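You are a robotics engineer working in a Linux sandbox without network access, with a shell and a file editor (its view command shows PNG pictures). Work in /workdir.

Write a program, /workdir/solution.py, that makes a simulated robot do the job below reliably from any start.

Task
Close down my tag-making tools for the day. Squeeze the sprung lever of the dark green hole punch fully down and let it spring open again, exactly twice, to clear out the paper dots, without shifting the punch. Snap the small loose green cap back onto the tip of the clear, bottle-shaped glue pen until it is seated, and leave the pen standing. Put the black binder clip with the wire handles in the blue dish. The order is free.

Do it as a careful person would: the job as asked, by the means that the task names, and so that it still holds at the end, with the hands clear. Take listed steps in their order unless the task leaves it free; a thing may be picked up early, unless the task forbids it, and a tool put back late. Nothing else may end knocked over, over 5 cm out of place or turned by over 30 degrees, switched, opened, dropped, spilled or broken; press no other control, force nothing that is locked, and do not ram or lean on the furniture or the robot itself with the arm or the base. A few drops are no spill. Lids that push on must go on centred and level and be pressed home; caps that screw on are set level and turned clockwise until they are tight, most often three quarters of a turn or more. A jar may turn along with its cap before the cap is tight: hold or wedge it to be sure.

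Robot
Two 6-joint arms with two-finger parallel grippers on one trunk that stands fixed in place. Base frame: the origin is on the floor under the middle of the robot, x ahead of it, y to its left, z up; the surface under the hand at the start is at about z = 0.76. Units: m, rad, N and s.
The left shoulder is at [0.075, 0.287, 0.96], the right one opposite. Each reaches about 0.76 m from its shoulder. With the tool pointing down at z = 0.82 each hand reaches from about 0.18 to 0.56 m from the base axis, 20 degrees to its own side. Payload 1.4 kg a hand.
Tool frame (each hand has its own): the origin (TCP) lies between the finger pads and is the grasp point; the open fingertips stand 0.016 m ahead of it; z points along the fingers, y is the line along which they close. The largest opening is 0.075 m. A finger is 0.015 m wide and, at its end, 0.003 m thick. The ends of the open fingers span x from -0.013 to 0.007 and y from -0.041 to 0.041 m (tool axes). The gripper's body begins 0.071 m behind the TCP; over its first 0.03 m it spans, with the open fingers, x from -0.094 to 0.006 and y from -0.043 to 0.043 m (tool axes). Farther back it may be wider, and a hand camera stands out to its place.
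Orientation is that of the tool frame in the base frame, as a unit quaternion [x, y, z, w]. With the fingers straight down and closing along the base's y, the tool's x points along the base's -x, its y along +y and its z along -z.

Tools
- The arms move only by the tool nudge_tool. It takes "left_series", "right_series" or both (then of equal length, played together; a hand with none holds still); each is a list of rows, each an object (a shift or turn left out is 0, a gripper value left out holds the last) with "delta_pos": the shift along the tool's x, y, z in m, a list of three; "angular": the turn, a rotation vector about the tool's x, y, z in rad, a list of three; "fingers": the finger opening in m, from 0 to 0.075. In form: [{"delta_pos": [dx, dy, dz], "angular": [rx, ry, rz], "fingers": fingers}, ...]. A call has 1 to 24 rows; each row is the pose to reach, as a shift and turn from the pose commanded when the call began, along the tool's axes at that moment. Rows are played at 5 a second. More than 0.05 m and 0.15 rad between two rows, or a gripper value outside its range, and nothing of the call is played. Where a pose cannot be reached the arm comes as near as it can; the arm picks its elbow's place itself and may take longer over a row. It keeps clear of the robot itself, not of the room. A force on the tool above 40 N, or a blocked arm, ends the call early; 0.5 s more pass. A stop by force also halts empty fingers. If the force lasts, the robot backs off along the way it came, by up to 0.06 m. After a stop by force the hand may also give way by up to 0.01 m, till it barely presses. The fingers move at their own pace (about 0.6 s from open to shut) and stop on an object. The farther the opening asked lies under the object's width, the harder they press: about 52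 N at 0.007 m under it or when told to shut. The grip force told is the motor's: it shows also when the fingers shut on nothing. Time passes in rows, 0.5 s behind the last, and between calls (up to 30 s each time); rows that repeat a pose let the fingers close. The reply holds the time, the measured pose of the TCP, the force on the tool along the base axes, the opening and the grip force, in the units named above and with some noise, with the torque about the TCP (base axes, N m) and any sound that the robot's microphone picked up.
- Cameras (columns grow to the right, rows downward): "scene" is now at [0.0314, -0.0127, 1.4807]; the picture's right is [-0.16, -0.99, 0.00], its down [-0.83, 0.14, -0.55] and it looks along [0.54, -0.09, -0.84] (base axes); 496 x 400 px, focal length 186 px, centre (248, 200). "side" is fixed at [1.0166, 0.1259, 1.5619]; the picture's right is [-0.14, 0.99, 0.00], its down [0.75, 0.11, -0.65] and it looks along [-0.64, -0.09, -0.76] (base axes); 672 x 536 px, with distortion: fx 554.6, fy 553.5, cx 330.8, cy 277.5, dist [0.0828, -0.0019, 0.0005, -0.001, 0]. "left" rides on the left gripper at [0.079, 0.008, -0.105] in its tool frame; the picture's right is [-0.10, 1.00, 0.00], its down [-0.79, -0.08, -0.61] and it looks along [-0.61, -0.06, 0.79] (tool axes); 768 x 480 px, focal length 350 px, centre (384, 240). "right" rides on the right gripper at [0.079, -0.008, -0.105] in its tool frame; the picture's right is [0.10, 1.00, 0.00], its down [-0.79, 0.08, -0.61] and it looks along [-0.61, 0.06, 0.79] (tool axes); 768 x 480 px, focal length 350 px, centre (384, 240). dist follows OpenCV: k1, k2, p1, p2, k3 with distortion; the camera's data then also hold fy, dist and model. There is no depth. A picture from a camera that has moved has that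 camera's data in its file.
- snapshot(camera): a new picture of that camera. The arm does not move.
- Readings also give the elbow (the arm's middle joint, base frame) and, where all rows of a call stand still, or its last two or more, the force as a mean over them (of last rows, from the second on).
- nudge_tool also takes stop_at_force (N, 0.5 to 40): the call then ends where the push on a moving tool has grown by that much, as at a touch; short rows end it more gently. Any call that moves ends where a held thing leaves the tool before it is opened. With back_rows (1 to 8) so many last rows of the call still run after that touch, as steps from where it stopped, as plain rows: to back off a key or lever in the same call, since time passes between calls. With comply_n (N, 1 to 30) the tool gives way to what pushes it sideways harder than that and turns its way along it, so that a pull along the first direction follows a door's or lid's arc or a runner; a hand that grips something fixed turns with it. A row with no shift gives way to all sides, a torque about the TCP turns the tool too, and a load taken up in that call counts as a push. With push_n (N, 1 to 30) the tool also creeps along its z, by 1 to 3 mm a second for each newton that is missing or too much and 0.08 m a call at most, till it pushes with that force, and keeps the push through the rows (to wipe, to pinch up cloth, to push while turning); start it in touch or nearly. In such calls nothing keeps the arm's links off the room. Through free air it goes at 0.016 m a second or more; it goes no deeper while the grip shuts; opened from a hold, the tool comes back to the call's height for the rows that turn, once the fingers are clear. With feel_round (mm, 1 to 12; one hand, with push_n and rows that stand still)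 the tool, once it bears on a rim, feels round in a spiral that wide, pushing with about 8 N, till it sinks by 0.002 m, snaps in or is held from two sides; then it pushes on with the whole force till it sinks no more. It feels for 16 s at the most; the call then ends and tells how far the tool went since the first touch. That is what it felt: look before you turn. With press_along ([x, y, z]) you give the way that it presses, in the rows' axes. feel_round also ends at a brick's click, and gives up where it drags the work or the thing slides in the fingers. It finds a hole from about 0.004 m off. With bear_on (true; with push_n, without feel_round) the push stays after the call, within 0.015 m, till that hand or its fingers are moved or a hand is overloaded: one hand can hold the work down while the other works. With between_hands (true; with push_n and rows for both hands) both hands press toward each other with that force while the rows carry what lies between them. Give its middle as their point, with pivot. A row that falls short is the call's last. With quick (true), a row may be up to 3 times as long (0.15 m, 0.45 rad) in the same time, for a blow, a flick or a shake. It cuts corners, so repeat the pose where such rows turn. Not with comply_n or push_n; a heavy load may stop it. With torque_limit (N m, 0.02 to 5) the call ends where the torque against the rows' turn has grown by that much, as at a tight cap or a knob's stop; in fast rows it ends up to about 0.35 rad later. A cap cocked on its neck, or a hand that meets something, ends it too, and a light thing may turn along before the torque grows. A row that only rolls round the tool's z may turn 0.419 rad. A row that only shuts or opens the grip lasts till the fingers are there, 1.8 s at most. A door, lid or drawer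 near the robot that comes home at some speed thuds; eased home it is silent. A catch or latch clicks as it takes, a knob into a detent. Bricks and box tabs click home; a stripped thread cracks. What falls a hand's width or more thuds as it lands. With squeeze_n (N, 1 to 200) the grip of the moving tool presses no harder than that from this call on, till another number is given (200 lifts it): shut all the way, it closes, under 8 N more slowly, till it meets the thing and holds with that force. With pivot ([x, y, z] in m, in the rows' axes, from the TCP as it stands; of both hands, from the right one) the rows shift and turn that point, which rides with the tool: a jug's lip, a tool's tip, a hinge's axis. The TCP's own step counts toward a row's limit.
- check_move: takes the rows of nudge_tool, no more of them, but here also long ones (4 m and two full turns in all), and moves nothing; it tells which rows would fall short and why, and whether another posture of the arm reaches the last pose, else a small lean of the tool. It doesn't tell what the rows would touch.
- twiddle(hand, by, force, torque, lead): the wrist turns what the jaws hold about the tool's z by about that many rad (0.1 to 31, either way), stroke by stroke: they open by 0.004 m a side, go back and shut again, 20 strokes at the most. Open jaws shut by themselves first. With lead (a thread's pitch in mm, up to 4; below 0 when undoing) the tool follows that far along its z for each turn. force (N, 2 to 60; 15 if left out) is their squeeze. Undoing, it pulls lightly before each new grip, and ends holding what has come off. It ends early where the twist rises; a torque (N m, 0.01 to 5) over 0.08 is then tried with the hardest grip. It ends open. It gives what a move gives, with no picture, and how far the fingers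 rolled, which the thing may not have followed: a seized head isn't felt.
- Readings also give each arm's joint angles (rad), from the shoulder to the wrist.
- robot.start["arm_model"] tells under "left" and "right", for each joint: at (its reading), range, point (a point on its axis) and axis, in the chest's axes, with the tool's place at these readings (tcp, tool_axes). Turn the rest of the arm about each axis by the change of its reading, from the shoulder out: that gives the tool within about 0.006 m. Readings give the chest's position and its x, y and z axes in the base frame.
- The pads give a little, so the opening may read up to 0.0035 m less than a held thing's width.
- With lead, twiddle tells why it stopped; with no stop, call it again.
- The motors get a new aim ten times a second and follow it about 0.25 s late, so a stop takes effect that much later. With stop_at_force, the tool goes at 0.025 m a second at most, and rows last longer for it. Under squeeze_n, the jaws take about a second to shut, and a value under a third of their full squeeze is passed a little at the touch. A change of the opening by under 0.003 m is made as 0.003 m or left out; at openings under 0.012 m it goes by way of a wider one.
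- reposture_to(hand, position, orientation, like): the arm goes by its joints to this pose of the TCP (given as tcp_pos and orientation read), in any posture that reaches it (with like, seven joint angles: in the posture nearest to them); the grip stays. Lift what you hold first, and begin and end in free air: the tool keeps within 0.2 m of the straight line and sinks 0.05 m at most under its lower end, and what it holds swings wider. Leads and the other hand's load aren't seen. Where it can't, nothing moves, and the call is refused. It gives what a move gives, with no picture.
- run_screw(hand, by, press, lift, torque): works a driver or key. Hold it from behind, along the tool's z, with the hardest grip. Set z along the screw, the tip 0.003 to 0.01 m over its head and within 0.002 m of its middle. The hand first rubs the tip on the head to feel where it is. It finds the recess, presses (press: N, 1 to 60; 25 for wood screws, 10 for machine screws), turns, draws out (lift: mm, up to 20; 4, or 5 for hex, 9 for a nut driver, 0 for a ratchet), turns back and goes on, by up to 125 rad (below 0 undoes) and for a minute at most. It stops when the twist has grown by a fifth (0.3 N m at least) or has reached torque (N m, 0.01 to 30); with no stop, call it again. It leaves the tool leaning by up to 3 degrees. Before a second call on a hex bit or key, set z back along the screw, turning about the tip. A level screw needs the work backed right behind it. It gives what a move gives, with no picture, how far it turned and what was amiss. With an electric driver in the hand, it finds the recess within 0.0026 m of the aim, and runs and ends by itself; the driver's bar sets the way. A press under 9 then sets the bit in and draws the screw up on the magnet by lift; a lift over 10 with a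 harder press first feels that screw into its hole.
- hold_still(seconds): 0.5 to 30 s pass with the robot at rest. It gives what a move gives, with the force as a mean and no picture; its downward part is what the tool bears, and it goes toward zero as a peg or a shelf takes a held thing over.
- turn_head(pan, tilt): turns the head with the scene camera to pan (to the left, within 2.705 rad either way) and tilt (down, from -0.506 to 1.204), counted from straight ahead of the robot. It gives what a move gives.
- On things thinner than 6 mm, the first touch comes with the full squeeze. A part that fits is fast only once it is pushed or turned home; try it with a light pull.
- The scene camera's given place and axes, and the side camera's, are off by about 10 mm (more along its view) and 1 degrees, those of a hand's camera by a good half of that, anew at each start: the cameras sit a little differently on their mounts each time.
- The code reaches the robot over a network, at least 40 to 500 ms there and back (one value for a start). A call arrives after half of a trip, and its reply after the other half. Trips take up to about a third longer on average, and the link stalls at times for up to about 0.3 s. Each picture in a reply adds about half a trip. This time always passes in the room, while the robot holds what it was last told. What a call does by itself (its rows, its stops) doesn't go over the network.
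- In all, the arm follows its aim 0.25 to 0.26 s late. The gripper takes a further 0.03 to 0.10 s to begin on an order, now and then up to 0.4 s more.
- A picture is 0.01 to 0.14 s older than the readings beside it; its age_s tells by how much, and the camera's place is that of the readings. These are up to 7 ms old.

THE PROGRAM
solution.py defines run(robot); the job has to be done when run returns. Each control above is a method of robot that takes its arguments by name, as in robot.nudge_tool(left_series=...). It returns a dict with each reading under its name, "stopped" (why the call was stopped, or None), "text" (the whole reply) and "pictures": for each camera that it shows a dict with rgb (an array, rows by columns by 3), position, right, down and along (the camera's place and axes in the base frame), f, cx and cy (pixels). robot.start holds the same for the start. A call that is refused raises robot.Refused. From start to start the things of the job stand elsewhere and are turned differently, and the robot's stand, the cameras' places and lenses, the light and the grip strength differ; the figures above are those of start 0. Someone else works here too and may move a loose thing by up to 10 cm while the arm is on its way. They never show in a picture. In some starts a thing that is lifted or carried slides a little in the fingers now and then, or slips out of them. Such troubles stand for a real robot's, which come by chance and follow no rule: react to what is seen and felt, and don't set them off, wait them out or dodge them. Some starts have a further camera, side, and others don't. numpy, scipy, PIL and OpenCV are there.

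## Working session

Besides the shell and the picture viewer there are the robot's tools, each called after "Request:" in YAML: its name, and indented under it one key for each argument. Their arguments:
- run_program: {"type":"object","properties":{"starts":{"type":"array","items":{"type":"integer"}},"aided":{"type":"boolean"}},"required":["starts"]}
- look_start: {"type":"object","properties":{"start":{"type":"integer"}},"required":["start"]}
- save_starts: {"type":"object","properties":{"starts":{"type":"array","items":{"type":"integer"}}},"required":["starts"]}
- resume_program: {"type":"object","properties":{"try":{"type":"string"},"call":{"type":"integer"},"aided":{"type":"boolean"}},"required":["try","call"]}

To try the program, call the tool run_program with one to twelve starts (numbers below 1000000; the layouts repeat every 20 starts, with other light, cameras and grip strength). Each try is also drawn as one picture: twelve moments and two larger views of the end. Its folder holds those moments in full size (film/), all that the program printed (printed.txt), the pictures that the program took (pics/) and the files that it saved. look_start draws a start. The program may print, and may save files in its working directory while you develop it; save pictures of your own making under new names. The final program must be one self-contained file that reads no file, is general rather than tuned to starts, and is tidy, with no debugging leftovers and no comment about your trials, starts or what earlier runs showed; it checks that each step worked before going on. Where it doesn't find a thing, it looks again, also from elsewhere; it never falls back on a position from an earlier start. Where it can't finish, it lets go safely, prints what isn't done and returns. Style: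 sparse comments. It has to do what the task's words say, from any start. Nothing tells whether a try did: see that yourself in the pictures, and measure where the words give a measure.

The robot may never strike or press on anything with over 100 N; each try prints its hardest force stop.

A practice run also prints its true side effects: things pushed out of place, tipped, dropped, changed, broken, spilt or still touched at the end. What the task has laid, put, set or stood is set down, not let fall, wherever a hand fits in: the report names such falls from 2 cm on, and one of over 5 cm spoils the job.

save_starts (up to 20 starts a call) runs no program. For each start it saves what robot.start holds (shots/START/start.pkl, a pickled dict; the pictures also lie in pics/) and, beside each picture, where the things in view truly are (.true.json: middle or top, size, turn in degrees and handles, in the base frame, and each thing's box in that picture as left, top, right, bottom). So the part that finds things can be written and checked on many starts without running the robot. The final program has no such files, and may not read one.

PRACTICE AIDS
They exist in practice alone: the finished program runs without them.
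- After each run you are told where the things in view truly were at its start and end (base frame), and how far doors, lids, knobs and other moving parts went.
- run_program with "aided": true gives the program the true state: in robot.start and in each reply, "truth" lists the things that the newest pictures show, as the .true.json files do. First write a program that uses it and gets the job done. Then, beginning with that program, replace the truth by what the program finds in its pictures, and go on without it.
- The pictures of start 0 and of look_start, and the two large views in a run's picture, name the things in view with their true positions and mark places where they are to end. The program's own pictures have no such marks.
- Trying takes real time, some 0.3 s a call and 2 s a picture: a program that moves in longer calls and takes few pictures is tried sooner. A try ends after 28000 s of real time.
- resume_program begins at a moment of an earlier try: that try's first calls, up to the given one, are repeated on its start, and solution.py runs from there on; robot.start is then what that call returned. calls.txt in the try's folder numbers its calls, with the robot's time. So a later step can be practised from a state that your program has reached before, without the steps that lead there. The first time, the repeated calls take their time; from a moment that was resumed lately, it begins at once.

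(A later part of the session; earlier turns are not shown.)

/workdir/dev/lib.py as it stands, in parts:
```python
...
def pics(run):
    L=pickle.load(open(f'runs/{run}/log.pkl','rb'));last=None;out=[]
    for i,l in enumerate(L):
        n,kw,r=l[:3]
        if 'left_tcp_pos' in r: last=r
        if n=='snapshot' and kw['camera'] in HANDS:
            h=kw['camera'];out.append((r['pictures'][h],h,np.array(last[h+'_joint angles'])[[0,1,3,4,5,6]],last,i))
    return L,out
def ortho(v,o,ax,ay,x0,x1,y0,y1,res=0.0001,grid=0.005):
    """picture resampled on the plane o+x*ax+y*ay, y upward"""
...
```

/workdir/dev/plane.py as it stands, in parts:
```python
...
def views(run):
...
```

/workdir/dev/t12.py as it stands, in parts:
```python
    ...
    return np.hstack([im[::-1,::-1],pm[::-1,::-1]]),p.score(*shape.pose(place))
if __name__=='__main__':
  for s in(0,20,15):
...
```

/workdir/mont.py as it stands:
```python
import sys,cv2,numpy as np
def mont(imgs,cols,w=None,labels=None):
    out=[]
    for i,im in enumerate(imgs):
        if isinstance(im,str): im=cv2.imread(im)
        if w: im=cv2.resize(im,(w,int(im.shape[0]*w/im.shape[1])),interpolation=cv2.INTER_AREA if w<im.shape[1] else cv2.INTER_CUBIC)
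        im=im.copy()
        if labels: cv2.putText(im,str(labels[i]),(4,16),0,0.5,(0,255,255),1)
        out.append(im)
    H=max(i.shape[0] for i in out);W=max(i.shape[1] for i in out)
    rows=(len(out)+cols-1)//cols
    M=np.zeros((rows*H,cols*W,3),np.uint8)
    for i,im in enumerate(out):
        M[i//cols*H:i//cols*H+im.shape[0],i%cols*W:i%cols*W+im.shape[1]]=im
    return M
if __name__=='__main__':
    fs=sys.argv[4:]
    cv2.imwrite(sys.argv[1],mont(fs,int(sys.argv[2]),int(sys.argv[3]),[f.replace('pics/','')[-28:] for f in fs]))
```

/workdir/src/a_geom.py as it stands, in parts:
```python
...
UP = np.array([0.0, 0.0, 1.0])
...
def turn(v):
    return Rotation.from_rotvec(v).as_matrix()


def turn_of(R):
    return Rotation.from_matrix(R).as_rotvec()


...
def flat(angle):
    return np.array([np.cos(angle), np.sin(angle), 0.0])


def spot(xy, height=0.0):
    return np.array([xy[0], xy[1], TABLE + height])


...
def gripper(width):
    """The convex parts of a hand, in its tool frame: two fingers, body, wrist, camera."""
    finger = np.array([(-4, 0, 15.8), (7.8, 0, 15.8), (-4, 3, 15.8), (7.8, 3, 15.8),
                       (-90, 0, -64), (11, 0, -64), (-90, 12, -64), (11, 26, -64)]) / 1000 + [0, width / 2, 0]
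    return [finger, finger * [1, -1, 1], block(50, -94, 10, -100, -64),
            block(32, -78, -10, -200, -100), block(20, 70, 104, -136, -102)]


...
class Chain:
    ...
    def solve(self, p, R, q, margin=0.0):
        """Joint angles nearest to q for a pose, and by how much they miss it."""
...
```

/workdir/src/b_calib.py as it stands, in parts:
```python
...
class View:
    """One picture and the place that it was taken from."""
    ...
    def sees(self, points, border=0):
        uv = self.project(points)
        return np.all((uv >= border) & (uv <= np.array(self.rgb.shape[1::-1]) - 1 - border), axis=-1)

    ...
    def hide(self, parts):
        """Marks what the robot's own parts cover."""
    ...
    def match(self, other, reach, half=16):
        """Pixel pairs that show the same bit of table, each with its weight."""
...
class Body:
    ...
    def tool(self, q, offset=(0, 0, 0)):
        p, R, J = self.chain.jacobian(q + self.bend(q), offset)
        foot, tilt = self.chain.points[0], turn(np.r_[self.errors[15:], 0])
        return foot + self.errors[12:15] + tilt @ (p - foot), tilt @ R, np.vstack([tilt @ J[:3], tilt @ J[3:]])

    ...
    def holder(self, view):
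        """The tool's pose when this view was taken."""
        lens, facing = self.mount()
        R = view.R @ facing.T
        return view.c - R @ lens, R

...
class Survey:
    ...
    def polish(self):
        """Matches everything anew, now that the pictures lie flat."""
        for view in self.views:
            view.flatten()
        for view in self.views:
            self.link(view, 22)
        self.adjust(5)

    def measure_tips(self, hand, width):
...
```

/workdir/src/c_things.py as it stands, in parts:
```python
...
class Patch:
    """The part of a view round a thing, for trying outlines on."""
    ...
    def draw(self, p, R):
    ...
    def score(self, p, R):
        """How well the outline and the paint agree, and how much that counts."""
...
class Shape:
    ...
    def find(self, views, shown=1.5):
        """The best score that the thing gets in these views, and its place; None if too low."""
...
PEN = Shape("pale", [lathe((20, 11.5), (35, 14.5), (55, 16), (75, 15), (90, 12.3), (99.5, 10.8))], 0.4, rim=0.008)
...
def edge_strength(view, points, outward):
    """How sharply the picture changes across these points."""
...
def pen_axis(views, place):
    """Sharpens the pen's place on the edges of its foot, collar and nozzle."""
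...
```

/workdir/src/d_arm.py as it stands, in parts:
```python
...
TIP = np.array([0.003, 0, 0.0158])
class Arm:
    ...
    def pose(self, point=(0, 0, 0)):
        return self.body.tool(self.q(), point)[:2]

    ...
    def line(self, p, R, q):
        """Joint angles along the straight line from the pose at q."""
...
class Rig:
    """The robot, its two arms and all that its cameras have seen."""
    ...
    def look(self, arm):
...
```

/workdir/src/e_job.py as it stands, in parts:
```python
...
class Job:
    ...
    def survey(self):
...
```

View /workdir/v/a.png

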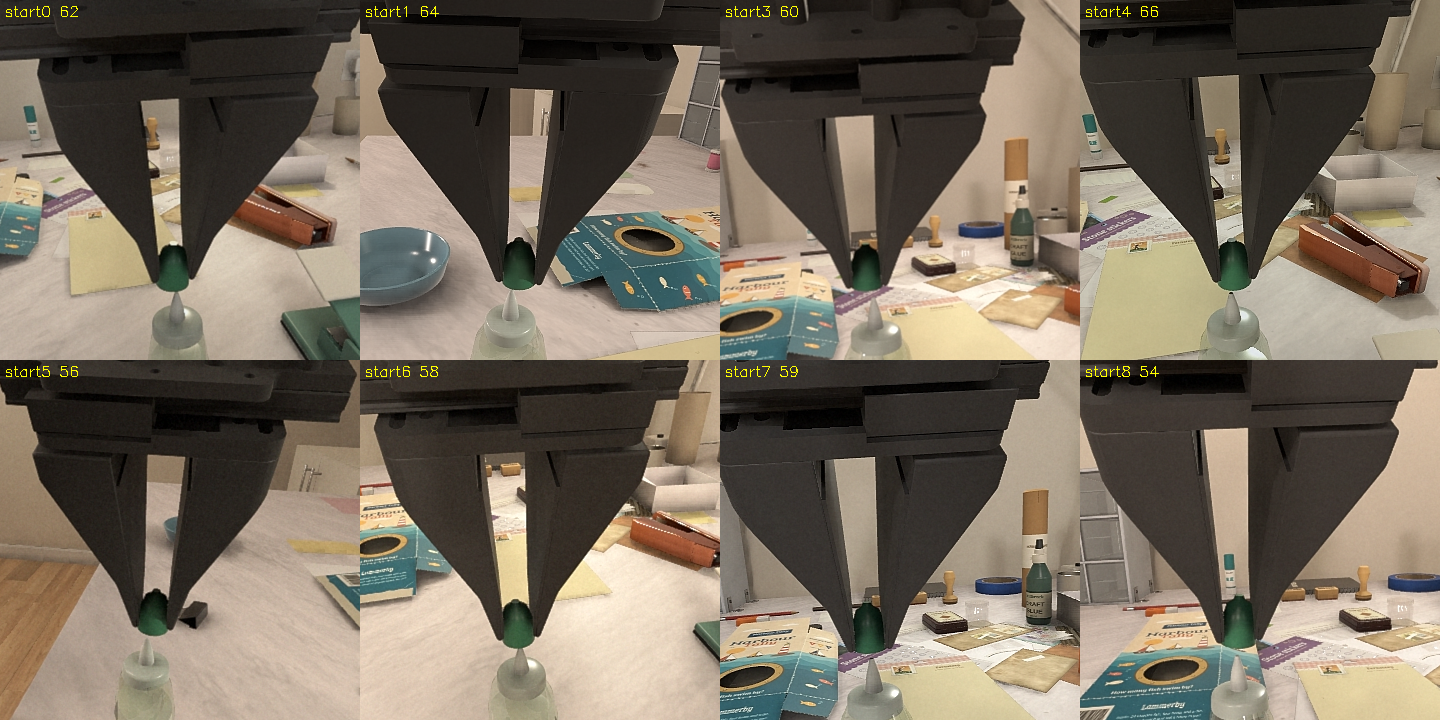

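```bash
cd /workdir && cat >> dev/lib.py <<'E'
class Fake:
    def __init__(s,st): s.start=st
def load(run):
    """views by call number, calibrated as in the run (cached)"""
    L,P=pics(run);f=f'runs/{run}/views.pkl'
    if not os.path.exists(f):
        rig=Rig(Fake(L[0][2]));out={}
        for n,(pic,h,q,last,i) in enumerate(P):
            rig.state=last;rig.call=lambda *a,**k:{'pictures':{h:pic}}
            v=rig.look(rig.arms[h]);v.call=i
            if n in(7,15): rig.survey.measure_tips(h,0.075)
            if n==15: rig.survey.polish()
        pickle.dump(({v.call:(v.hand,v.c,v.R,v.white,v.width,v.beside,v.links,v.q) for v in rig.survey.views},rig.survey.bodies),open(f,'wb'))
    D,bodies=pickle.load(open(f,'rb'))
    class Lazy(dict):
        def __missing__(s,i):
            h,c,R,white,width,beside,links,q=D[i]
            v=View(L[i][2]['pictures'][h],h,white);v.c,v.R,v.width,v.beside,v.links,v.q,v.call=c,R,width,beside,links,q,i
            p,R=bodies[h].holder(v);v.hide([p+part@R.T for part in gripper(width)[:3]]+beside);s[i]=v;return v
    V=Lazy();V.calls=sorted(D);V.bodies=bodies;V.L=L
    return V
def notes(run): 
    import re
    return [(int(m[1]),m[2].strip()) for m in (re.match(r'\[(\d+)\] (.*)',l) for l in open(f'runs/{run}/notes.txt')) if m]
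def vec(t): return np.array([float(x) for x in t[t.rindex('[')+1:t.rindex(']')].split()])
def overlay(v,shape,place,size=200):
    p=Patch(v,shape,*shape.pose(place));b,a=p.draw(*shape.pose(place))
    M=np.c_[np.eye(2),-p.corner]*p.zoom*size/128
    im=cv2.warpAffine(v.rgb[...,::-1].copy(),M,(size,size),flags=cv2.INTER_CUBIC)
    pm=cv2.resize(np.dstack([(1-p.clear).reshape(128,128)*200,p.paint.reshape(128,128)*255,0*b]).astype(np.uint8),(size,size))
    cs,_=cv2.findContours((cv2.resize(b,(size,size))>127).astype(np.uint8),cv2.RETR_LIST,cv2.CHAIN_APPROX_NONE)
    for x in(im,pm): cv2.drawContours(x,cs,-1,(0,0,255),1)
    return np.hstack([im[::-1,::-1],pm[::-1,::-1]]),p.score(*shape.pose(place))
E
cat > dev/cache.py <<'E'
from lib import *
for r in sys.argv[1:]: load(r)
E
export OMP_NUM_THREADS=1 OPENBLAS_NUM_THREADS=1; cd dev; time (python3 cache.py 009_start0 010_start1 010_start2 010_start3 010_start4 & python3 cache.py 010_start5 010_start6 010_start7 010_start8; wait)
```

```text
real	2m15.939s
user	3m56.865s
sys	0m8.107s
```

```bash
cd /workdir/dev && export OMP_NUM_THREADS=1 OPENBLAS_NUM_THREADS=1; cat > t14.py <<'E'
from lib import *
ims=[];lab=[]
for r in ['009_start0']+[f'010_start{i}' for i in(1,3,4,5,6,7,8)]:
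    V=load(r);N=notes(r);n=[i for i,t in N if t.startswith('axis')][0]
    S=[V[i] for i in V.calls[:16]]
    pen=pen_axis(S,PEN.find(S)[1]);v=V[n]
    d=spot(pen)-v.c;h=np.arctan2(d[1],d[0])
    im=ortho(v,spot(pen),flat(h-np.pi/2),UP,-0.022,0.022,0.075,0.142,0.00015);ims.append(im);lab.append(r[4:])
    print(r,pen,v.c-spot(pen))
cv2.imwrite('v/a.png',mont(ims,4,None,lab))
E
python3 t14.py
```

```text
009_start0 [ 0.385 -0.068  0.   ] [-0.065  0.096  0.202]
010_start1 [ 0.469 -0.064  0.   ] [-0.096 -0.065  0.199]
010_start3 [ 0.43  -0.049  0.   ] [-0.099  0.1    0.165]
010_start4 [ 0.419 -0.072  0.   ] [-0.075  0.084  0.196]
010_start5 [ 0.312 -0.051  0.   ] [-0.082 -0.096  0.206]
010_start6 [0.327 0.018 0.   ] [-0.07   0.086  0.212]
010_start7 [ 0.453 -0.032  0.   ] [-0.095  0.087  0.162]
010_start8 [ 0.544 -0.031  0.   ] [-0.099  0.077  0.163]
```

View /workdir/v/a.png

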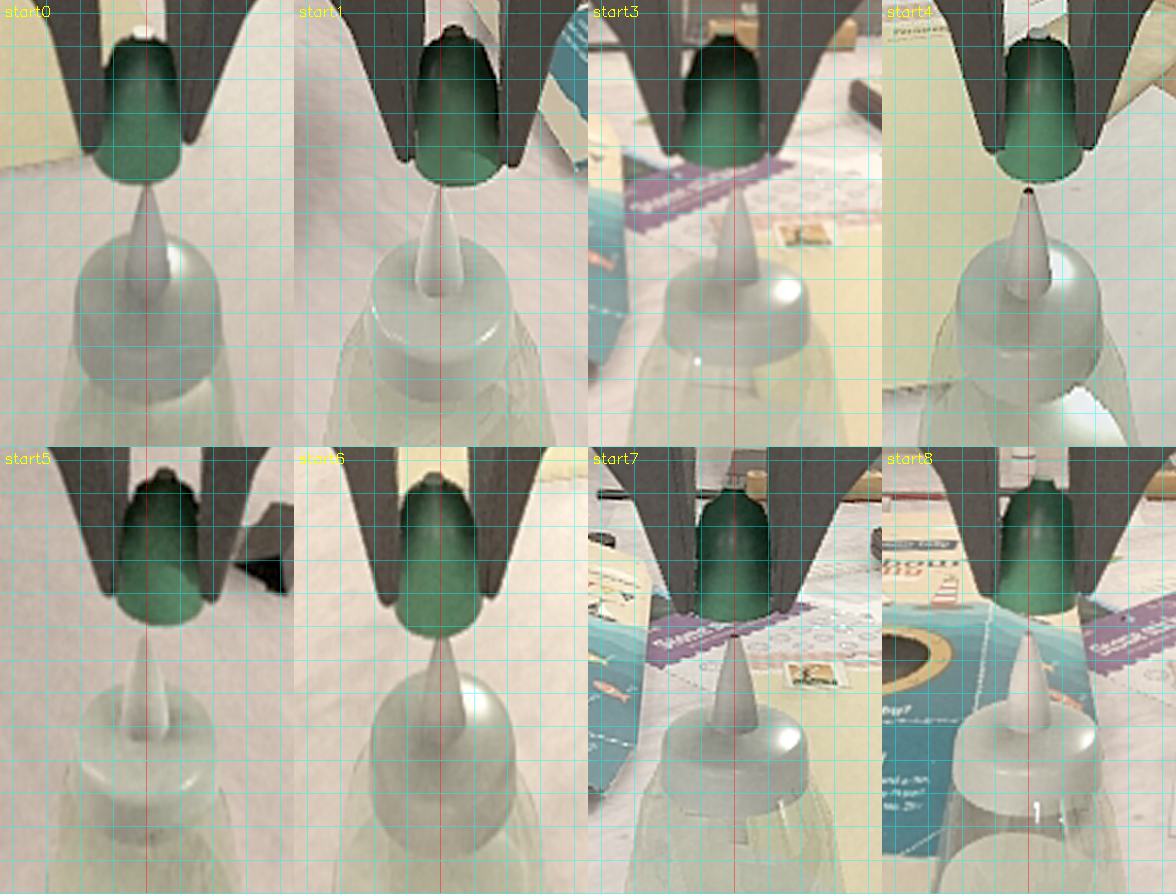

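```bash
cd /workdir/dev && export OMP_NUM_THREADS=1 OPENBLAS_NUM_THREADS=1; cat > t14.py <<'E'
from lib import *
def pen_edges(view, place):
    back = np.arctan2(view.c[1] - place[1], view.c[0] - place[0])
    sides = [(z, r, a) for a in (-1.53, 1.53) for z, r in [(z,11.1) for z in np.linspace(1,16,8)] + [(z,10.8) for z in np.linspace(94,99,6)] + [(z,3.4-(z-100)*0.19) for z in np.linspace(101,112,10)]]
    arcs = [(z, r, a) for z, r in ((0, 11), (93.5, 10.8)) for a in np.linspace(-1.2, 1.2, 12)] + [(99.5,10.8,np.pi+s*a) for s in(-1,1) for a in np.linspace(0.45,1.3,6)]
    z, r, a = np.array(sides + arcs).T
    outward = np.c_[np.cos(back + a), np.sin(back + a), 0 * a]
    return (outward * r[:, None] + z[:, None] * UP) / 1000, outward
def field(views,place,n=20,step=0.00025):
    offsets = np.stack(np.meshgrid(*[np.arange(-n, n+1) * step] * 2, [0.0]), axis=-1).reshape(-1, 1, 3)
    total=0;cnt=0
    for v in views:
        P,o=pen_edges(v,place);total=total+edge_strength(v,spot(place)+offsets+P,o).sum(axis=1);cnt+=v.sees(spot(place)+P,3).sum()
    total=ndimage.gaussian_filter(total.reshape(2*n+1,-1),1.5*0.00025/step,mode='nearest')/cnt
    return offsets[np.argmax(total),0],total
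if __name__=='__main__':
  ims=[];lab=[]
  for r in ['009_start0']+[f'010_start{i}' for i in(1,3,4,5,6,7,8)]:
    V=load(r);N=notes(r);n=[i for i,t in N if t.startswith('axis')][0]
    S=[V[i] for i in V.calls[:16]]
    pen=pen_axis(S,PEN.find(S)[1]);v=V[n]
    b=V.bodies[v.hand];p,R=b.holder(v);p2,R2,_=b.tool(v.q)
    d=spot(pen)-v.c;h=np.arctan2(d[1],d[0]);F=turn(UP*h)
    o,t=field([v],pen,60,0.0005);o2,_=field(S,pen)
    print(r,v.links,'view-kin',F.T@(p+R@TIP-p2-R2@TIP)*1000,'edge',F.T@o*1000,round(t.max(),2),round(np.median(t),2),round(np.percentile(t,95),2),'survey',o2*1000,[t for i,t in N if t.startswith('held')][:2])
    ims.append(cv2.applyColorMap(np.clip(t*350,0,255).astype(np.uint8),cv2.COLORMAP_JET));lab.append(r[4:])
  cv2.imwrite('v/a.png',mont(ims,4,240,lab))
E
python3 t14.py
```

```text
009_start0 6 view-kin [0.091 0.414 0.211] edge [-0.694 -0.133  0.   ] 0.68 0.15 0.29 survey [-0.25  0.    0.  ] ['held 0.99 [-0.6  1. ] 0.0112', 'held 0.96 [0.3 0.3] 0.0112']
010_start1 5 view-kin [ 0.175 -0.59   0.   ] edge [-1.108  0.148  0.   ] 0.55 0.14 0.26 survey [-0.25 -0.25  0.  ] ['held 0.99 [0.7 0.7] 0.0119', 'held 0.97 [0.1 0.4] 0.0119']
010_start3 5 view-kin [ 0.132  1.129 -0.243] edge [-1.058 -0.362  0.   ] 0.64 0.26 0.43 survey [-0.25 -0.25  0.  ] ['held 0.99 [-0.7  1.6] 0.0113', 'held 0.99 [-0.2 -0. ] 0.0113']
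010_start4 6 view-kin [ 0.357 -1.285  0.46 ] edge [-1.411 -0.088  0.   ] 0.68 0.14 0.3 survey [-0.25  0.25  0.  ] ['held 0.99 [-0.4  2.3] 0.0108', 'held 0.96 [ 0.4 -0.9] 0.0105']
010_start5 9 view-kin [-0.175 -1.05   0.275] edge [-0.705  0.053  0.   ] 0.52 0.17 0.3 survey [-0.25  0.25  0.  ] ['held 0.98 [0.3 0.4] 0.0115', 'held 0.97 [-0.1  0.6] 0.0113']
010_start6 8 view-kin [-0.003 -0.433 -0.374] edge [-0.315 -0.388  0.   ] 0.65 0.16 0.29 survey [ 0.   -0.25  0.  ] ['held 0.99 [-0.1  1.8] 0.0117', 'held 0.98 [0.1 0.2] 0.0117']
010_start7 5 view-kin [ 0.126  1.256 -0.591] edge [-1.413  0.061  0.   ] 0.64 0.26 0.43 survey [-0.25  0.    0.  ] ['held 0.99 [-0.4  1.9] 0.0112', 'held 0.99 [0.1 0.1] 0.0112']
010_start8 6 view-kin [ 0.27  -0.632 -0.238] edge [-0.308  0.393  0.   ] 0.74 0.34 0.54 survey [-0.25  0.    0.  ] ['held 0.99 [-1.   0.9] 0.0111', 'held 0.95 [0.3 0.1] 0.0111']
```

View /workdir/v/a.png

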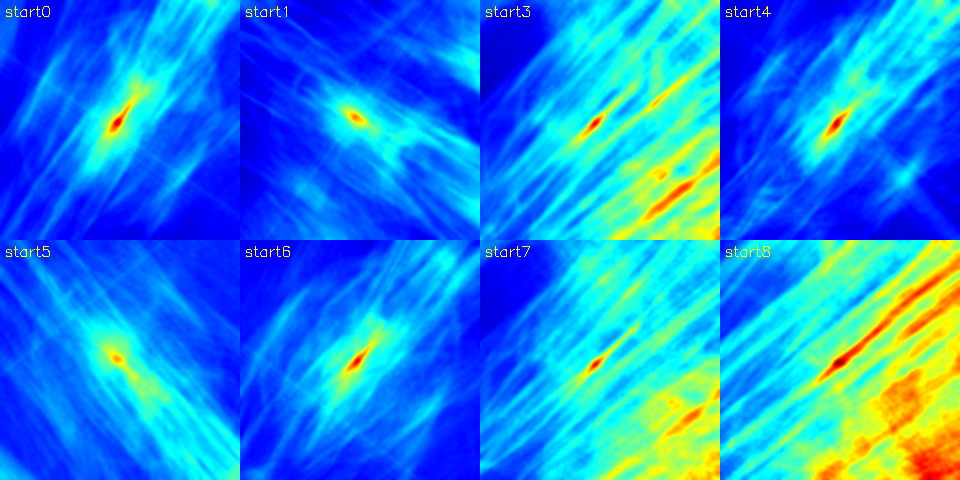

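```bash
cd /workdir && awk -F'[][]' '$2>=40 && $2<=100' runs/010_start4/notes.txt | sed 's/  */ /g' | cut -c1-150 | head -48; echo; grep -E "press|snap" runs/010_start1/notes.txt | sed 's/  */ /g'| cut -c1-150 | head -10
```

```text
[41] check cap 0.94 1.0 [-0.3 -0.2 0. ]
[43] check cap 0.95 1.0 [-0.1 -0.3 0. ]
[47] settle 4 [-0.1 0.4 0.9 0.4 0.4 2.3]
[57] settle 9 [-0.1 0.8 0.2 4.2 1.7 -3.1]
[59] held 0.99 [-0.4 2.3] 0.0108
[65] settle 1 [ 0.2 0.7 -0.6 0.8 -1.8 0.7]
[66] held 0.96 [ 0.4 -0.9] 0.0105
[66] axis [0. 0. 0.]
[66] check glue pen 0.64 1.0 [-0.2 -0.3 0. ]
[72] settle 6 [-0.4 -0.1 -0.1 -0.6 -5.7 -2.1]
[75] settle 3 [-1. 2.5 -3.1 -1.8 -2.7 -0.1]
[78] settle 3 [ -0.9 0.2 4.2 -13.7 -20. -1.3]
[78] settle 0 [ -0.9 0.2 0.2 -13.7 -20. -1.3]
[79] press 1.5 [ 0.7 -0.6 101.7] [-0.5, -0.2, 2.5] 3.5 [ 0. -2.8 -0.7 -1.6 0.1 -1.8]
[80] press 3.0 [ 3. -2.5 100.9] [-5.9, 6.4, 2.6] 4.6 [ -0.6 -1.2 2.3 -17.4 0.1 -1. ]
[81] press 4.5 [ 2.5 -2.3 100.6] [-5.8, 5.3, 3.9] 6.0 [ 0.2 -0.2 1.1 -14.3 1.7 0.2]
[82] press 6.0 [ 2.6 -3.8 99.9] [-1.3, 2.4, 5.8] 7.1 [ 1.4 -0.6 5.8 -23.9 -0.5 -0.7]
[83] press 7.5 [ 2.2 -2.3 99.4] [-4.9, 4.0, 6.7] 8.6 [ -0.6 2.9 -0.4 -13.1 -2.5 -2.6]
[84] press 9.0 [ 1.9 -2.5 99.3] [2.1, -2.0, 9.9] 10.0 [ 0.1 3. -0.2 -13.1 -2. -1.1]
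[85] press 10.5 [ 1. -1.7 99. ] [1.2, -0.9, 10.5] 11.4 [ 0.8 5.5 -4.8 -4.1 0.5 3.4]
[86] press 12.0 [ 0.2 -1.7 98.5] [-1.9, 1.3, 11.3] 12.8 [ 1.6 5.6 -3.4 -3.6 -0.3 2.5]
[87] press 14.5 [ 1.7 -2.4 97.2] [-5.2, 2.3, 13.6] 14.9 [ 0.2 10.3 -5.9 -8.7 -2.1 0.7]
[88] press 17.0 [ 1.4 -2.4 96.7] [-1.3, 1.6, 14.8] 17.2 [ 1.3 10.3 -4.2 -9.7 0.1 1.3]
[89] press 19.5 [ 0.9 -2.2 96.6] [0.1, -1.0, 18.2] 19.7 [ 0.7 9.8 -3. -9.1 -3. -0.6]
[90] press 22.0 [ 0.6 -2.1 94.1] [0.6, -2.0, 21.0] 21.5 [ 1.4 7.4 11.6 -23.1 -2. -0. ]
[91] press 24.5 [ 1.1 -2.3 93.4] [-1.5, 2.0, 22.6] 23.9 [ 0.6 12.2 5.2 -19.7 -2.2 3.7]
[92] press 27.0 [ 1. -2.8 90.6] [0.2, -1.6, 25.0] 25.6 [ 1.6 15.6 10.3 -28.3 -1.8 4.6]
[93] press 29.5 [ 1.1 -3.1 86.6] [-3.2, 0.3, 24.8] 27.2 [ 1. 26.3 6.3 -29.4 -4.7 2.6]
[94] press 32.0 [-62.3 63.6 -2.4] [2.3, -2.9, 6.3] 8.0 [ 2.5 173.7 95.4 126.2 1.2 1.5]
[95] press 29.1 [-61.9 63.6 -2. ] [1.2, -1.3, 2.9] 4.4 [ 0.2 172.9 95.2 125.8 -2.5 1.9]
[96] press 26.2 [-61.8 63.7 -1.6] [2.7, -4.0, 1.4] 0.9 [ -0.1 172.2 94.8 126.9 -2.5 1.6]
[97] press 23.3 [-63.1 64.8 -0.8] [-1.3, 0.5, -0.8] -2.6 [ 0.9 171.7 93.7 135.5 -1.1 2.4]
[98] press 20.4 [-56.4 58.2 6.9] [1.9, -1.8, -0.9] -3.2 [ 0.5 160. 77.1 129.6 0.1 2.9]
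[99] press 17.5 [-50.6 52.2 16.5] [-1.1, 0.0, -1.9] -3.2 [ 0.8 144.1 62.1 128.1 0.5 3.2]
[100] press 14.5 [-42.4 43.9 29.1] [4.8, -5.9, -1.6] -2.2 [ 0.4 116.8 55.9 109.7 0.3 1.6]

[77] press 1.5 [ 1.1 -0.4 101.9] [1.5, 0.5, 1.2] 1.6 [-2.9 -7.1 5.9 -7.7 -2.1 0.6]
[78] press 3.0 [ 0.7 -0. 101.3] [-0.5, 0.0, 0.6] 2.9 [ -3.3 -8.1 10.2 -12. -6. 1.1]
[79] press 4.5 [ 0.5 1. 100.7] [3.6, 3.0, 3.7] 4.1 [ -1.4 -10.4 17.3 -21.4 -6.6 0.7]
[80] press 6.0 [-0.7 0.8 99.9] [-1.9, -1.2, 3.7] 5.4 [ -0.9 -8.3 15.9 -15.9 -7.7 1.9]
[81] press 7.5 [ 0. 1. 99.5] [-1.0, -0.5, 5.4] 6.7 [ -1.9 -9.3 20.5 -24.3 -9.2 0.8]
[82] press 9.0 [-0.4 1.3 99. ] [0.1, -0.1, 6.8] 8.1 [ -0.1 -7.3 18.6 -21.9 -7.4 0.2]
[83] REPLY ['heard: snap']
[83] press 10.5 [-1.1 0.3 98.4] [-1.3, -0.2, 7.2] 9.4 [ -2.7 -7.6 20.9 -20.1 -11.4 -0.9]
[84] press 12.5 [-0.6 0.6 97.8] [2.3, 2.2, 11.2] 11.2 [ -2.2 -8.5 25.5 -27.9 -9.2 3. ]
[85] press 10.0 [-0.7 0.3 98.3] [-3.3, -1.7, 7.4] 8.9 [ -1.9 -7.8 21.6 -22.3 -7.7 2.9]
```

```bash
cd /workdir/dev && export OMP_NUM_THREADS=1 OPENBLAS_NUM_THREADS=1; cat > aims.py <<'E'
from lib import *
def trace(run,hand):
    """(call, aim, q) after each move of this hand; aims rebuilt from the rows"""
    L=pickle.load(open(f'runs/{run}/log.pkl','rb'));rig=Rig(Fake(L[0][2]));a=rig.arms[hand];ch=a.chain;aim=a.q();out=[]
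    for i,(n,kw,r) in enumerate(L):
        if n=='nudge_tool' and hand+'_series' in kw:
            rig.state=r;p0,R0=ch.pose(aim)
            for row in kw[hand+'_series']: aim=ch.solve(p0+R0@row['delta_pos'],R0@turn(row['angular']),aim,-1)[0]
            q=a.q()
            if r['stopped']: aim=q
            out.append((i,aim,q,r))
    return out,a
if __name__=='__main__':
    np.set_printoptions(precision=1,suppress=True,linewidth=200,formatter={'float':lambda x:'%5.1f'%x})
    T,a=trace(sys.argv[1],sys.argv[2]);lo,hi=map(int,sys.argv[3:5])
    for (i0,a0,q0,_),(i,aim,q,r) in zip(T,T[1:]):
        if lo<=i<=hi: print(i,'daim',(aim-a0)*1e3,'dq',(q-q0)*1e3,'lead',(aim-q)*1e3)
E
python3 aims.py 010_start4 left 47 57; python3 aims.py 010_start4 left 66 86
```

```text
47 daim [  5.6  -3.2  -0.7  -2.6  -0.4  -0.8] dq [  3.0  -2.2   2.8  -8.8   1.2   2.9] lead [  1.7 -15.6  -0.7   0.7  -0.3  -1.0]
48 daim [ -2.0  66.4  33.0 -69.2   2.1   4.1] dq [ -0.5  34.8  30.5 -61.4  -0.3   4.0] lead [  0.2  15.9   1.8  -7.1   2.1  -0.9]
49 daim [ -0.0   9.7  -0.3 -13.2  -0.6   0.3] dq [  0.3  12.8  -0.0  -9.0  -0.9   0.4] lead [ -0.2  12.9   1.5 -11.3   2.3  -1.0]
50 daim [ -3.3 -23.7  -0.3  -2.5  -0.7   0.3] dq [ -1.5  -1.1   0.2  -0.9  -0.1  -1.5] lead [ -2.0  -9.8   1.0 -12.9   1.7   0.8]
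51 daim [  5.5  -2.0  -0.1  -0.3  -0.5  -0.2] dq [  2.8  -2.3   2.6  -2.6   1.4   2.1] lead [  0.7  -9.5  -1.6 -10.6  -0.3  -1.5]
52 daim [ -5.0  -0.8   0.7  -3.0   0.1   0.5] dq [ -3.1   1.3  -2.0   1.1  -0.7  -0.5] lead [ -1.2 -11.5   1.0 -14.6   0.5  -0.6]
53 daim [  5.1  -1.2  -0.1   2.1  -0.2   0.2] dq [  2.7  -0.2   0.7  -0.5   0.7   0.6] lead [  1.2 -12.6   0.2 -11.9  -0.3  -1.0]
54 daim [ -5.2  -1.4   0.2  -0.8   0.1   0.3] dq [ -3.2  -0.3  -0.9   1.1  -0.9  -1.0] lead [ -0.8 -13.7   1.2 -13.8   0.7   0.4]
55 daim [  5.1  -0.7  -0.1   1.0  -0.2  -0.1] dq [  3.7   0.7  -0.8   0.1   1.0   1.5] lead [  0.6 -15.1   1.8 -13.0  -0.6  -1.2]
56 daim [ -5.0  -1.1  -0.3   0.8   0.2   0.4] dq [ -4.9  -0.9   1.1  -8.7  -1.2  -1.0] lead [  0.4 -15.2   0.4  -3.5   0.8   0.1]
57 daim [  4.8  -0.8   0.1   9.3  -0.2  -0.1] dq [  3.9   0.0  -0.1   1.9   0.7   1.8] lead [  1.3 -16.0   0.7   3.9  -0.1  -1.7]
67 daim [  0.9   3.4  -0.4   0.9  -0.7   0.2] dq [ -1.3   8.5   1.9  -0.2  -2.3  -0.3] lead [ -0.7   6.6   0.4  -2.7   3.9  -0.1]
68 daim [  0.2 -21.0   0.3  -1.2  -1.1   0.1] dq [  0.2  -2.2  -1.4  -0.2   1.9   1.8] lead [ -0.7 -12.2   2.1  -3.7   0.8  -1.8]
69 daim [  4.2  -3.1  -0.2   0.9  -0.2   0.6] dq [  2.2  -0.1   0.9  -0.7   0.5   0.2] lead [  1.3 -15.2   1.1  -2.1   0.0  -1.5]
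70 daim [ -5.3  -3.5   0.2   0.4   0.0   0.5] dq [ -2.8  -1.1   1.8  -3.3  -1.8  -0.5] lead [ -1.2 -17.6  -0.5   1.6   1.8  -0.6]
71 daim [  4.9  -3.3   0.7   1.6  -0.5   0.2] dq [  1.9  -2.1   2.0  -0.2   0.2  -0.8] lead [  1.7 -18.8  -1.8   3.4   1.1   0.4]
72 daim [ -5.3  -2.3   1.1  -1.3  -0.3  -0.1] dq [ -2.1   1.9  -8.0   6.4  -0.3   0.6] lead [ -1.5 -23.0   7.3  -4.3   1.1  -0.4]
73 daim [  5.4  42.2  -1.7  -3.4  -0.3   0.1] dq [  3.3   8.3  -3.8  -3.6   2.8   0.9] lead [  0.6  11.0   9.4  -4.1  -2.0  -1.1]
74 daim [ -4.6   6.1  -2.3   8.7   0.6   0.3] dq [ -2.1  -1.0   4.4 -10.0  -0.2  -0.8] lead [ -1.9  18.2   2.7  14.7  -1.2   0.1]
75 daim [  5.4   4.7  -0.2   2.6   0.4  -0.0] dq [  2.8   3.2  -6.5   7.8   1.0   0.6] lead [  0.7  19.8   9.0   9.5  -1.8  -0.5]
76 daim [ -5.0  15.4  -2.1   2.4   0.6   0.2] dq [ -3.9   2.8  -2.1  -4.1  -4.0  -1.1] lead [ -0.5  32.3   8.9  16.0   2.8   0.7]
77 daim [  4.2  13.3   0.7   1.6  -0.8  -0.2] dq [  3.0   3.0  -1.8  -5.8   0.3   0.3] lead [  0.8  42.5  11.5  23.4   1.6   0.2]
78 daim [ -5.2   0.7   1.0   1.3  -0.5  -0.0] dq [ -3.5  16.6   8.8   3.5  -1.4  -0.8] lead [ -0.9  26.7   3.7  21.2   2.6   1.0]
79 daim [  1.5  -0.8   4.9  -5.4  -1.3  -0.4] dq [  0.9   0.6  -0.6  -0.2  -0.2  -1.7] lead [ -0.3  25.3   9.2  16.0   1.4   2.2]
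80 daim [  0.2   9.4   5.8   6.3   0.1  -0.0] dq [ -0.6   1.6   3.0 -15.7   0.1   0.8] lead [  0.4  33.1  12.0  38.0   1.5   1.5]
81 daim [  0.5   8.4   6.1  13.2   0.0  -0.0] dq [  0.8   1.0  -1.2   3.1   1.6   1.2] lead [  0.1  40.5  19.2  48.1  -0.1   0.2]
82 daim [  0.3   8.6   6.0  12.0   0.1  -0.0] dq [  1.2  -0.4   4.7  -9.6  -2.2  -0.9] lead [ -0.8  49.6  20.5  69.7   2.2   1.1]
83 daim [ -0.7   8.3   6.1  14.7   0.4  -0.1] dq [ -2.0   3.5  -6.2  10.8  -2.0  -1.8] lead [  0.5  54.3  32.8  73.6   4.6   2.9]
84 daim [  0.1   8.7   6.0  11.5   0.1  -0.0] dq [  0.7   0.1   0.2   0.1   0.5   1.4] lead [ -0.1  62.9  38.7  85.1   4.2   1.4]
85 daim [ -0.3   8.7   6.0  11.4   0.2  -0.1] dq [  0.7   2.5  -4.6   9.0   2.5   4.6] lead [ -1.1  69.1  49.2  87.5   2.0  -3.2]
86 daim [ -0.4   9.1   5.9   8.5   0.3  -0.1] dq [  0.8   0.1   1.4   0.4  -0.8  -1.0] lead [ -2.3  78.0  53.7  95.6   3.1  -2.4]
```

```bash
cd /workdir/dev && export OMP_NUM_THREADS=1 OPENBLAS_NUM_THREADS=1; cat > t15.py <<'E'
from aims import *
np.set_printoptions(precision=1,suppress=True,linewidth=200,formatter={'float':lambda x:'%5.1f'%x})
T,a=trace('010_start4','left')
raw=lambda r:np.array(r['left_joint angles'])[a.chain.used]
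for (i0,a0,q0,r0),(i,aim,q,r) in zip(T,T[1:]):
    if 50<=i<=57 or 67<=i<=80:
        p,R=a.chain.pose(raw(r))
        print(i,'daim',(aim-a0)*1e3,'draw',(raw(r)-raw(r0))*1e3,'lead',(aim-raw(r))*1e3,'tcp-fk',(r['left_tcp_pos']-p)*1e3,turn_of(Rotation.from_quat(r['left_orientation']).as_matrix()@R.T)*1e3)
print(r['left_orientation'],r['left_joint angles'],r['left_tcp_pos'])
L=pickle.load(open('runs/010_start4/log.pkl','rb'));print({k:(list(v) if k!='rgb' else 0) if hasattr(v,'__len__') else v for k,v in L[66][2]['pictures']['left'].items()}, L[66][2].keys())
E
python3 t15.py
```

```text
50 daim [ -3.3 -23.7  -0.3  -2.5  -0.7   0.3] draw [ -2.0  -1.0   2.0  -2.0   0.0   0.0] lead [ -2.1  -9.0  -2.0 -10.9   0.7  -0.1] tcp-fk [  0.4  -0.3   0.3] [ -0.7   0.0  -1.1]
51 daim [  5.5  -2.0  -0.1  -0.3  -0.5  -0.2] draw [  2.0   0.0   0.0   0.0   0.0   2.0] lead [  1.4 -10.9  -2.1 -11.2   0.2  -2.3] tcp-fk [  0.4  -0.5   0.8] [ -0.7  -2.7  -1.3]
52 daim [ -5.0  -0.8   0.7  -3.0   0.1   0.5] draw [ -2.0   0.0   0.0   0.0   0.0  -2.0] lead [ -1.6 -11.8  -1.4 -14.2   0.3   0.2] tcp-fk [  0.8  -0.3   0.7] [ -1.5  -1.7   1.0]
53 daim [  5.1  -1.2  -0.1   2.1  -0.2   0.2] draw [  2.0   0.0   0.0  -2.0   0.0   2.0] lead [  1.5 -13.0  -1.5 -10.1   0.1  -1.7] tcp-fk [  0.2  -0.2   0.5] [  0.4  -0.6  -0.8]
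54 daim [ -5.2  -1.4   0.2  -0.8   0.1   0.3] draw [ -3.0   0.0   0.0   0.0   0.0  -2.0] lead [ -0.7 -14.4  -1.3 -10.9   0.2   0.6] tcp-fk [  0.2  -0.3   0.8] [ -0.6   0.0  -0.0]
55 daim [  5.1  -0.7  -0.1   1.0  -0.2  -0.1] draw [  3.0  -2.0   0.0   0.0   0.0   2.0] lead [  1.4 -13.1  -1.5 -10.0   0.0  -1.5] tcp-fk [ -0.0  -0.3  -0.2] [  1.4   1.2  -0.8]
56 daim [ -5.0  -1.1  -0.3   0.8   0.2   0.4] draw [ -3.0   0.0   0.0  -7.0   0.0   0.0] lead [ -0.6 -14.2  -1.8  -2.1   0.2  -1.1] tcp-fk [  0.5   0.3   0.0] [  0.0   0.1  -0.3]
57 daim [  4.8  -0.8   0.1   9.3  -0.2  -0.1] draw [  3.0   0.0   0.0   2.0   0.0   0.0] lead [  1.2 -14.9  -1.6   5.1  -0.0  -1.1] tcp-fk [  0.3  -0.1   0.0] [ -0.1   0.1   0.7]
67 daim [  0.9   3.4  -0.4   0.9  -0.7   0.2] draw [ -2.0  11.0   0.0   2.0  -2.0   0.0] lead [ -1.4   6.4  -1.5  -2.4   2.6  -1.9] tcp-fk [  0.5  -0.2   0.7] [ -1.7  -1.0  -1.4]
68 daim [  0.2 -21.0   0.3  -1.2  -1.1   0.1] draw [  0.0  -4.0  -2.0  -2.0   0.0   0.0] lead [ -1.2 -10.5   0.8  -1.7   1.5  -1.8] tcp-fk [  0.1   0.4  -0.5] [  2.1   1.2   0.8]
69 daim [  4.2  -3.1  -0.2   0.9  -0.2   0.6] draw [  2.0   2.0   0.0   0.0   2.0   0.0] lead [  1.0 -15.6   0.6  -0.8  -0.8  -1.3] tcp-fk [ -0.1   0.1   0.3] [ -0.3   0.9   0.2]
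70 daim [ -5.3  -3.5   0.2   0.4   0.0   0.5] draw [ -2.0  -2.0   0.0   0.0   0.0   0.0] lead [ -2.3 -17.1   0.8  -0.4  -0.7  -0.8] tcp-fk [  0.2  -0.0  -0.5] [ -1.8   1.5  -0.1]
71 daim [  4.9  -3.3   0.7   1.6  -0.5   0.2] draw [  2.0   0.0   0.0   2.0   0.0   0.0] lead [  0.6 -20.4   1.4  -0.8  -1.3  -0.6] tcp-fk [  0.3  -0.0   0.0] [ -3.1  -0.5  -0.7]
72 daim [ -5.3  -2.3   1.1  -1.3  -0.3  -0.1] draw [ -4.0   0.0  -5.0   3.0  -2.0   0.0] lead [ -0.7 -22.7   7.5  -5.0   0.4  -0.7] tcp-fk [ -0.3  -0.4  -0.2] [ -0.5   0.1  -1.4]
73 daim [  5.4  42.2  -1.7  -3.4  -0.3   0.1] draw [  4.0   9.0  -3.0  -3.0   2.0   0.0] lead [  0.7  10.6   8.8  -5.4  -1.9  -0.6] tcp-fk [  0.3  -0.4   0.5] [ -1.8  -1.6   0.4]
74 daim [ -4.6   6.1  -2.3   8.7   0.6   0.3] draw [ -2.0   0.0   3.0  -9.0   0.0   0.0] lead [ -1.9  16.7   3.5  12.3  -1.3  -0.2] tcp-fk [  0.3  -0.3   0.6] [ -2.1  -2.2  -0.3]
75 daim [  5.4   4.7  -0.2   2.6   0.4  -0.0] draw [  2.0   2.0  -3.0   3.0   0.0   0.0] lead [  1.5  19.4   6.3  11.9  -0.9  -0.2] tcp-fk [ -0.1  -0.3   0.8] [  0.1  -1.0  -0.2]
76 daim [ -5.0  15.4  -2.1   2.4   0.6   0.2] draw [ -4.0   3.0  -4.0  -1.0  -4.0   0.0] lead [  0.5  31.8   8.2  15.3   3.7  -0.1] tcp-fk [  0.1  -0.5   0.5] [ -0.6  -2.2  -1.3]
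77 daim [  4.2  13.3   0.7   1.6  -0.8  -0.2] draw [  4.0   2.0   0.0  -7.0   0.0   0.0] lead [  0.7  43.0   8.9  23.9   2.9  -0.3] tcp-fk [  0.6  -0.2   0.5] [ -0.2  -2.1   0.2]
78 daim [ -5.2   0.7   1.0   1.3  -0.5  -0.0] draw [ -4.0  17.0   7.0   3.0   0.0  -2.0] lead [ -0.5  26.8   2.9  22.2   2.4   1.7] tcp-fk [ -0.2  -0.2   0.1] [ -0.1   0.5   0.3]
79 daim [  1.5  -0.8   4.9  -5.4  -1.3  -0.4] draw [  2.0   0.0   0.0   0.0   0.0   2.0] lead [ -1.0  26.0   7.8  16.7   1.1  -0.7] tcp-fk [  0.4   0.2   0.0] [  0.5  -0.6  -2.2]
80 daim [  0.2   9.4   5.8   6.3   0.1  -0.0] draw [ -2.0   0.0   5.0 -15.0   0.0   0.0] lead [  1.1  35.4   8.6  38.0   1.2  -0.7] tcp-fk [  0.3  -0.7  -0.1] [ -0.4  -1.2  -2.8]
[-0.375, 0.926, -0.002, 0.05] [-0.784, 0.037, 0.0, 1.719, 1.297, 1.529, -0.014] [0.248, 0.4787, 0.9947]
{'position': [np.float64(0.3413), np.float64(0.0237), np.float64(0.961)], 'right': [np.float64(0.7835), np.float64(0.6215), np.float64(-0.0031)], 'down': [np.float64(0.3007), np.float64(-0.3746), np.float64(0.8771)], 'along': [np.float64(0.5439), np.float64(-0.6881), np.float64(-0.4803)], 'f': 349.5, 'cx': 384.0, 'cy': 240.0, 'age_s': 0.022, 'rgb': 0} dict_keys(['stopped', 'text', 'taken', 'pictures'])
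```

```bash
cd /workdir/dev && export OMP_NUM_THREADS=1 OPENBLAS_NUM_THREADS=1; cat > t16.py <<'E'
from aims import *
import matplotlib;matplotlib.use('Agg');import matplotlib.pyplot as plt
runs=[('010_start4','left'),('010_start1','right'),('010_start7','left'),('010_start5','right')]
f,ax=plt.subplots(len(runs),6,figsize=(18,9))
for k,(run,h) in enumerate(runs):
    T,a=trace(run,h);raw=lambda r:np.array(r[h+'_joint angles'])[a.chain.used]
    I=np.array([t[0] for t in T[1:]]);Q=np.array([raw(t[3]) for t in T]);A=np.array([t[1] for t in T])
    dq=np.diff(Q,axis=0)*1e3;lead=(A-Q)[1:]*1e3
    for j in range(6):
        for m,c in((dq[:,j]>2.5,'r'),(dq[:,j]<-2.5,'b'),(abs(dq[:,j])<=2.5,'0.7')): ax[k,j].plot(I[m],lead[m,j],'.',color=c)
        ax[k,j].set_ylim(np.array([-1,1])*[10,40,25,30,15,15][j]);ax[k,j].grid();ax[k,j].set_title(f'{run[4:]} {h} J{j+1}',fontsize=8)
plt.tight_layout();plt.savefig('v/a.png',dpi=80)
E
python3 t16.py
```

```text
Traceback (most recent call last):
  File "/workdir/dev/t16.py", line 2, in <module>
    import matplotlib;matplotlib.use('Agg');import matplotlib.pyplot as plt
    ^^^^^^^^^^^^^^^^^
ModuleNotFoundError: No module named 'matplotlib'
```

View /workdir/v/a.png

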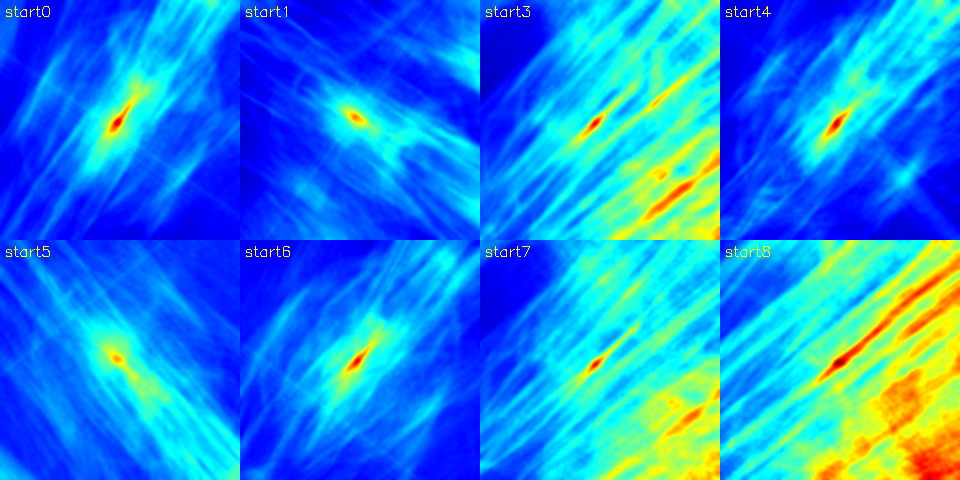

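```bash
cd /workdir/dev && export OMP_NUM_THREADS=1 OPENBLAS_NUM_THREADS=1; cat > t16.py <<'E'
from aims import *
runs=[a.split(':') for a in sys.argv[1:]];ims=[];lab=[]
for k,(run,h) in enumerate(runs):
    T,a=trace(run,h);raw=lambda r:np.array(r[h+'_joint angles'])[a.chain.used]
    Q=np.array([raw(t[3]) for t in T]);A=np.array([t[1] for t in T])
    dq=np.diff(Q,axis=0)*1e3;lead=(A-Q)[1:]*1e3
    for j in range(6):
        im=np.full((200,240,3),255,np.uint8);s=[10,40,25,30,15,15][j]
        for g in range(-40,41,5 if s<20 else 10): cv2.line(im,(0,int(100-g*100/s)),(240,int(100-g*100/s)),(0,0,0) if g==0 else (200,200,200),1)
        for i in range(len(dq)): cv2.circle(im,(int(3+i*234/len(dq)),int(100-np.clip(lead[i,j]*100/s,-98,98))),2,(0,0,255) if dq[i,j]>2.5 else (255,0,0) if dq[i,j]<-2.5 else (170,170,170),-1)
        im[:,-1]=im[-1]=0;ims.append(im);lab.append(f'{run[9:]}{h[0]} J{j+1} +-{s}')
cv2.imwrite('v/a.png',mont(ims,6,None,lab))
E
python3 t16.py 010_start4:left 010_start1:right 010_start7:left 010_start5:right 010_start8:left
```

```text
(no output)
```

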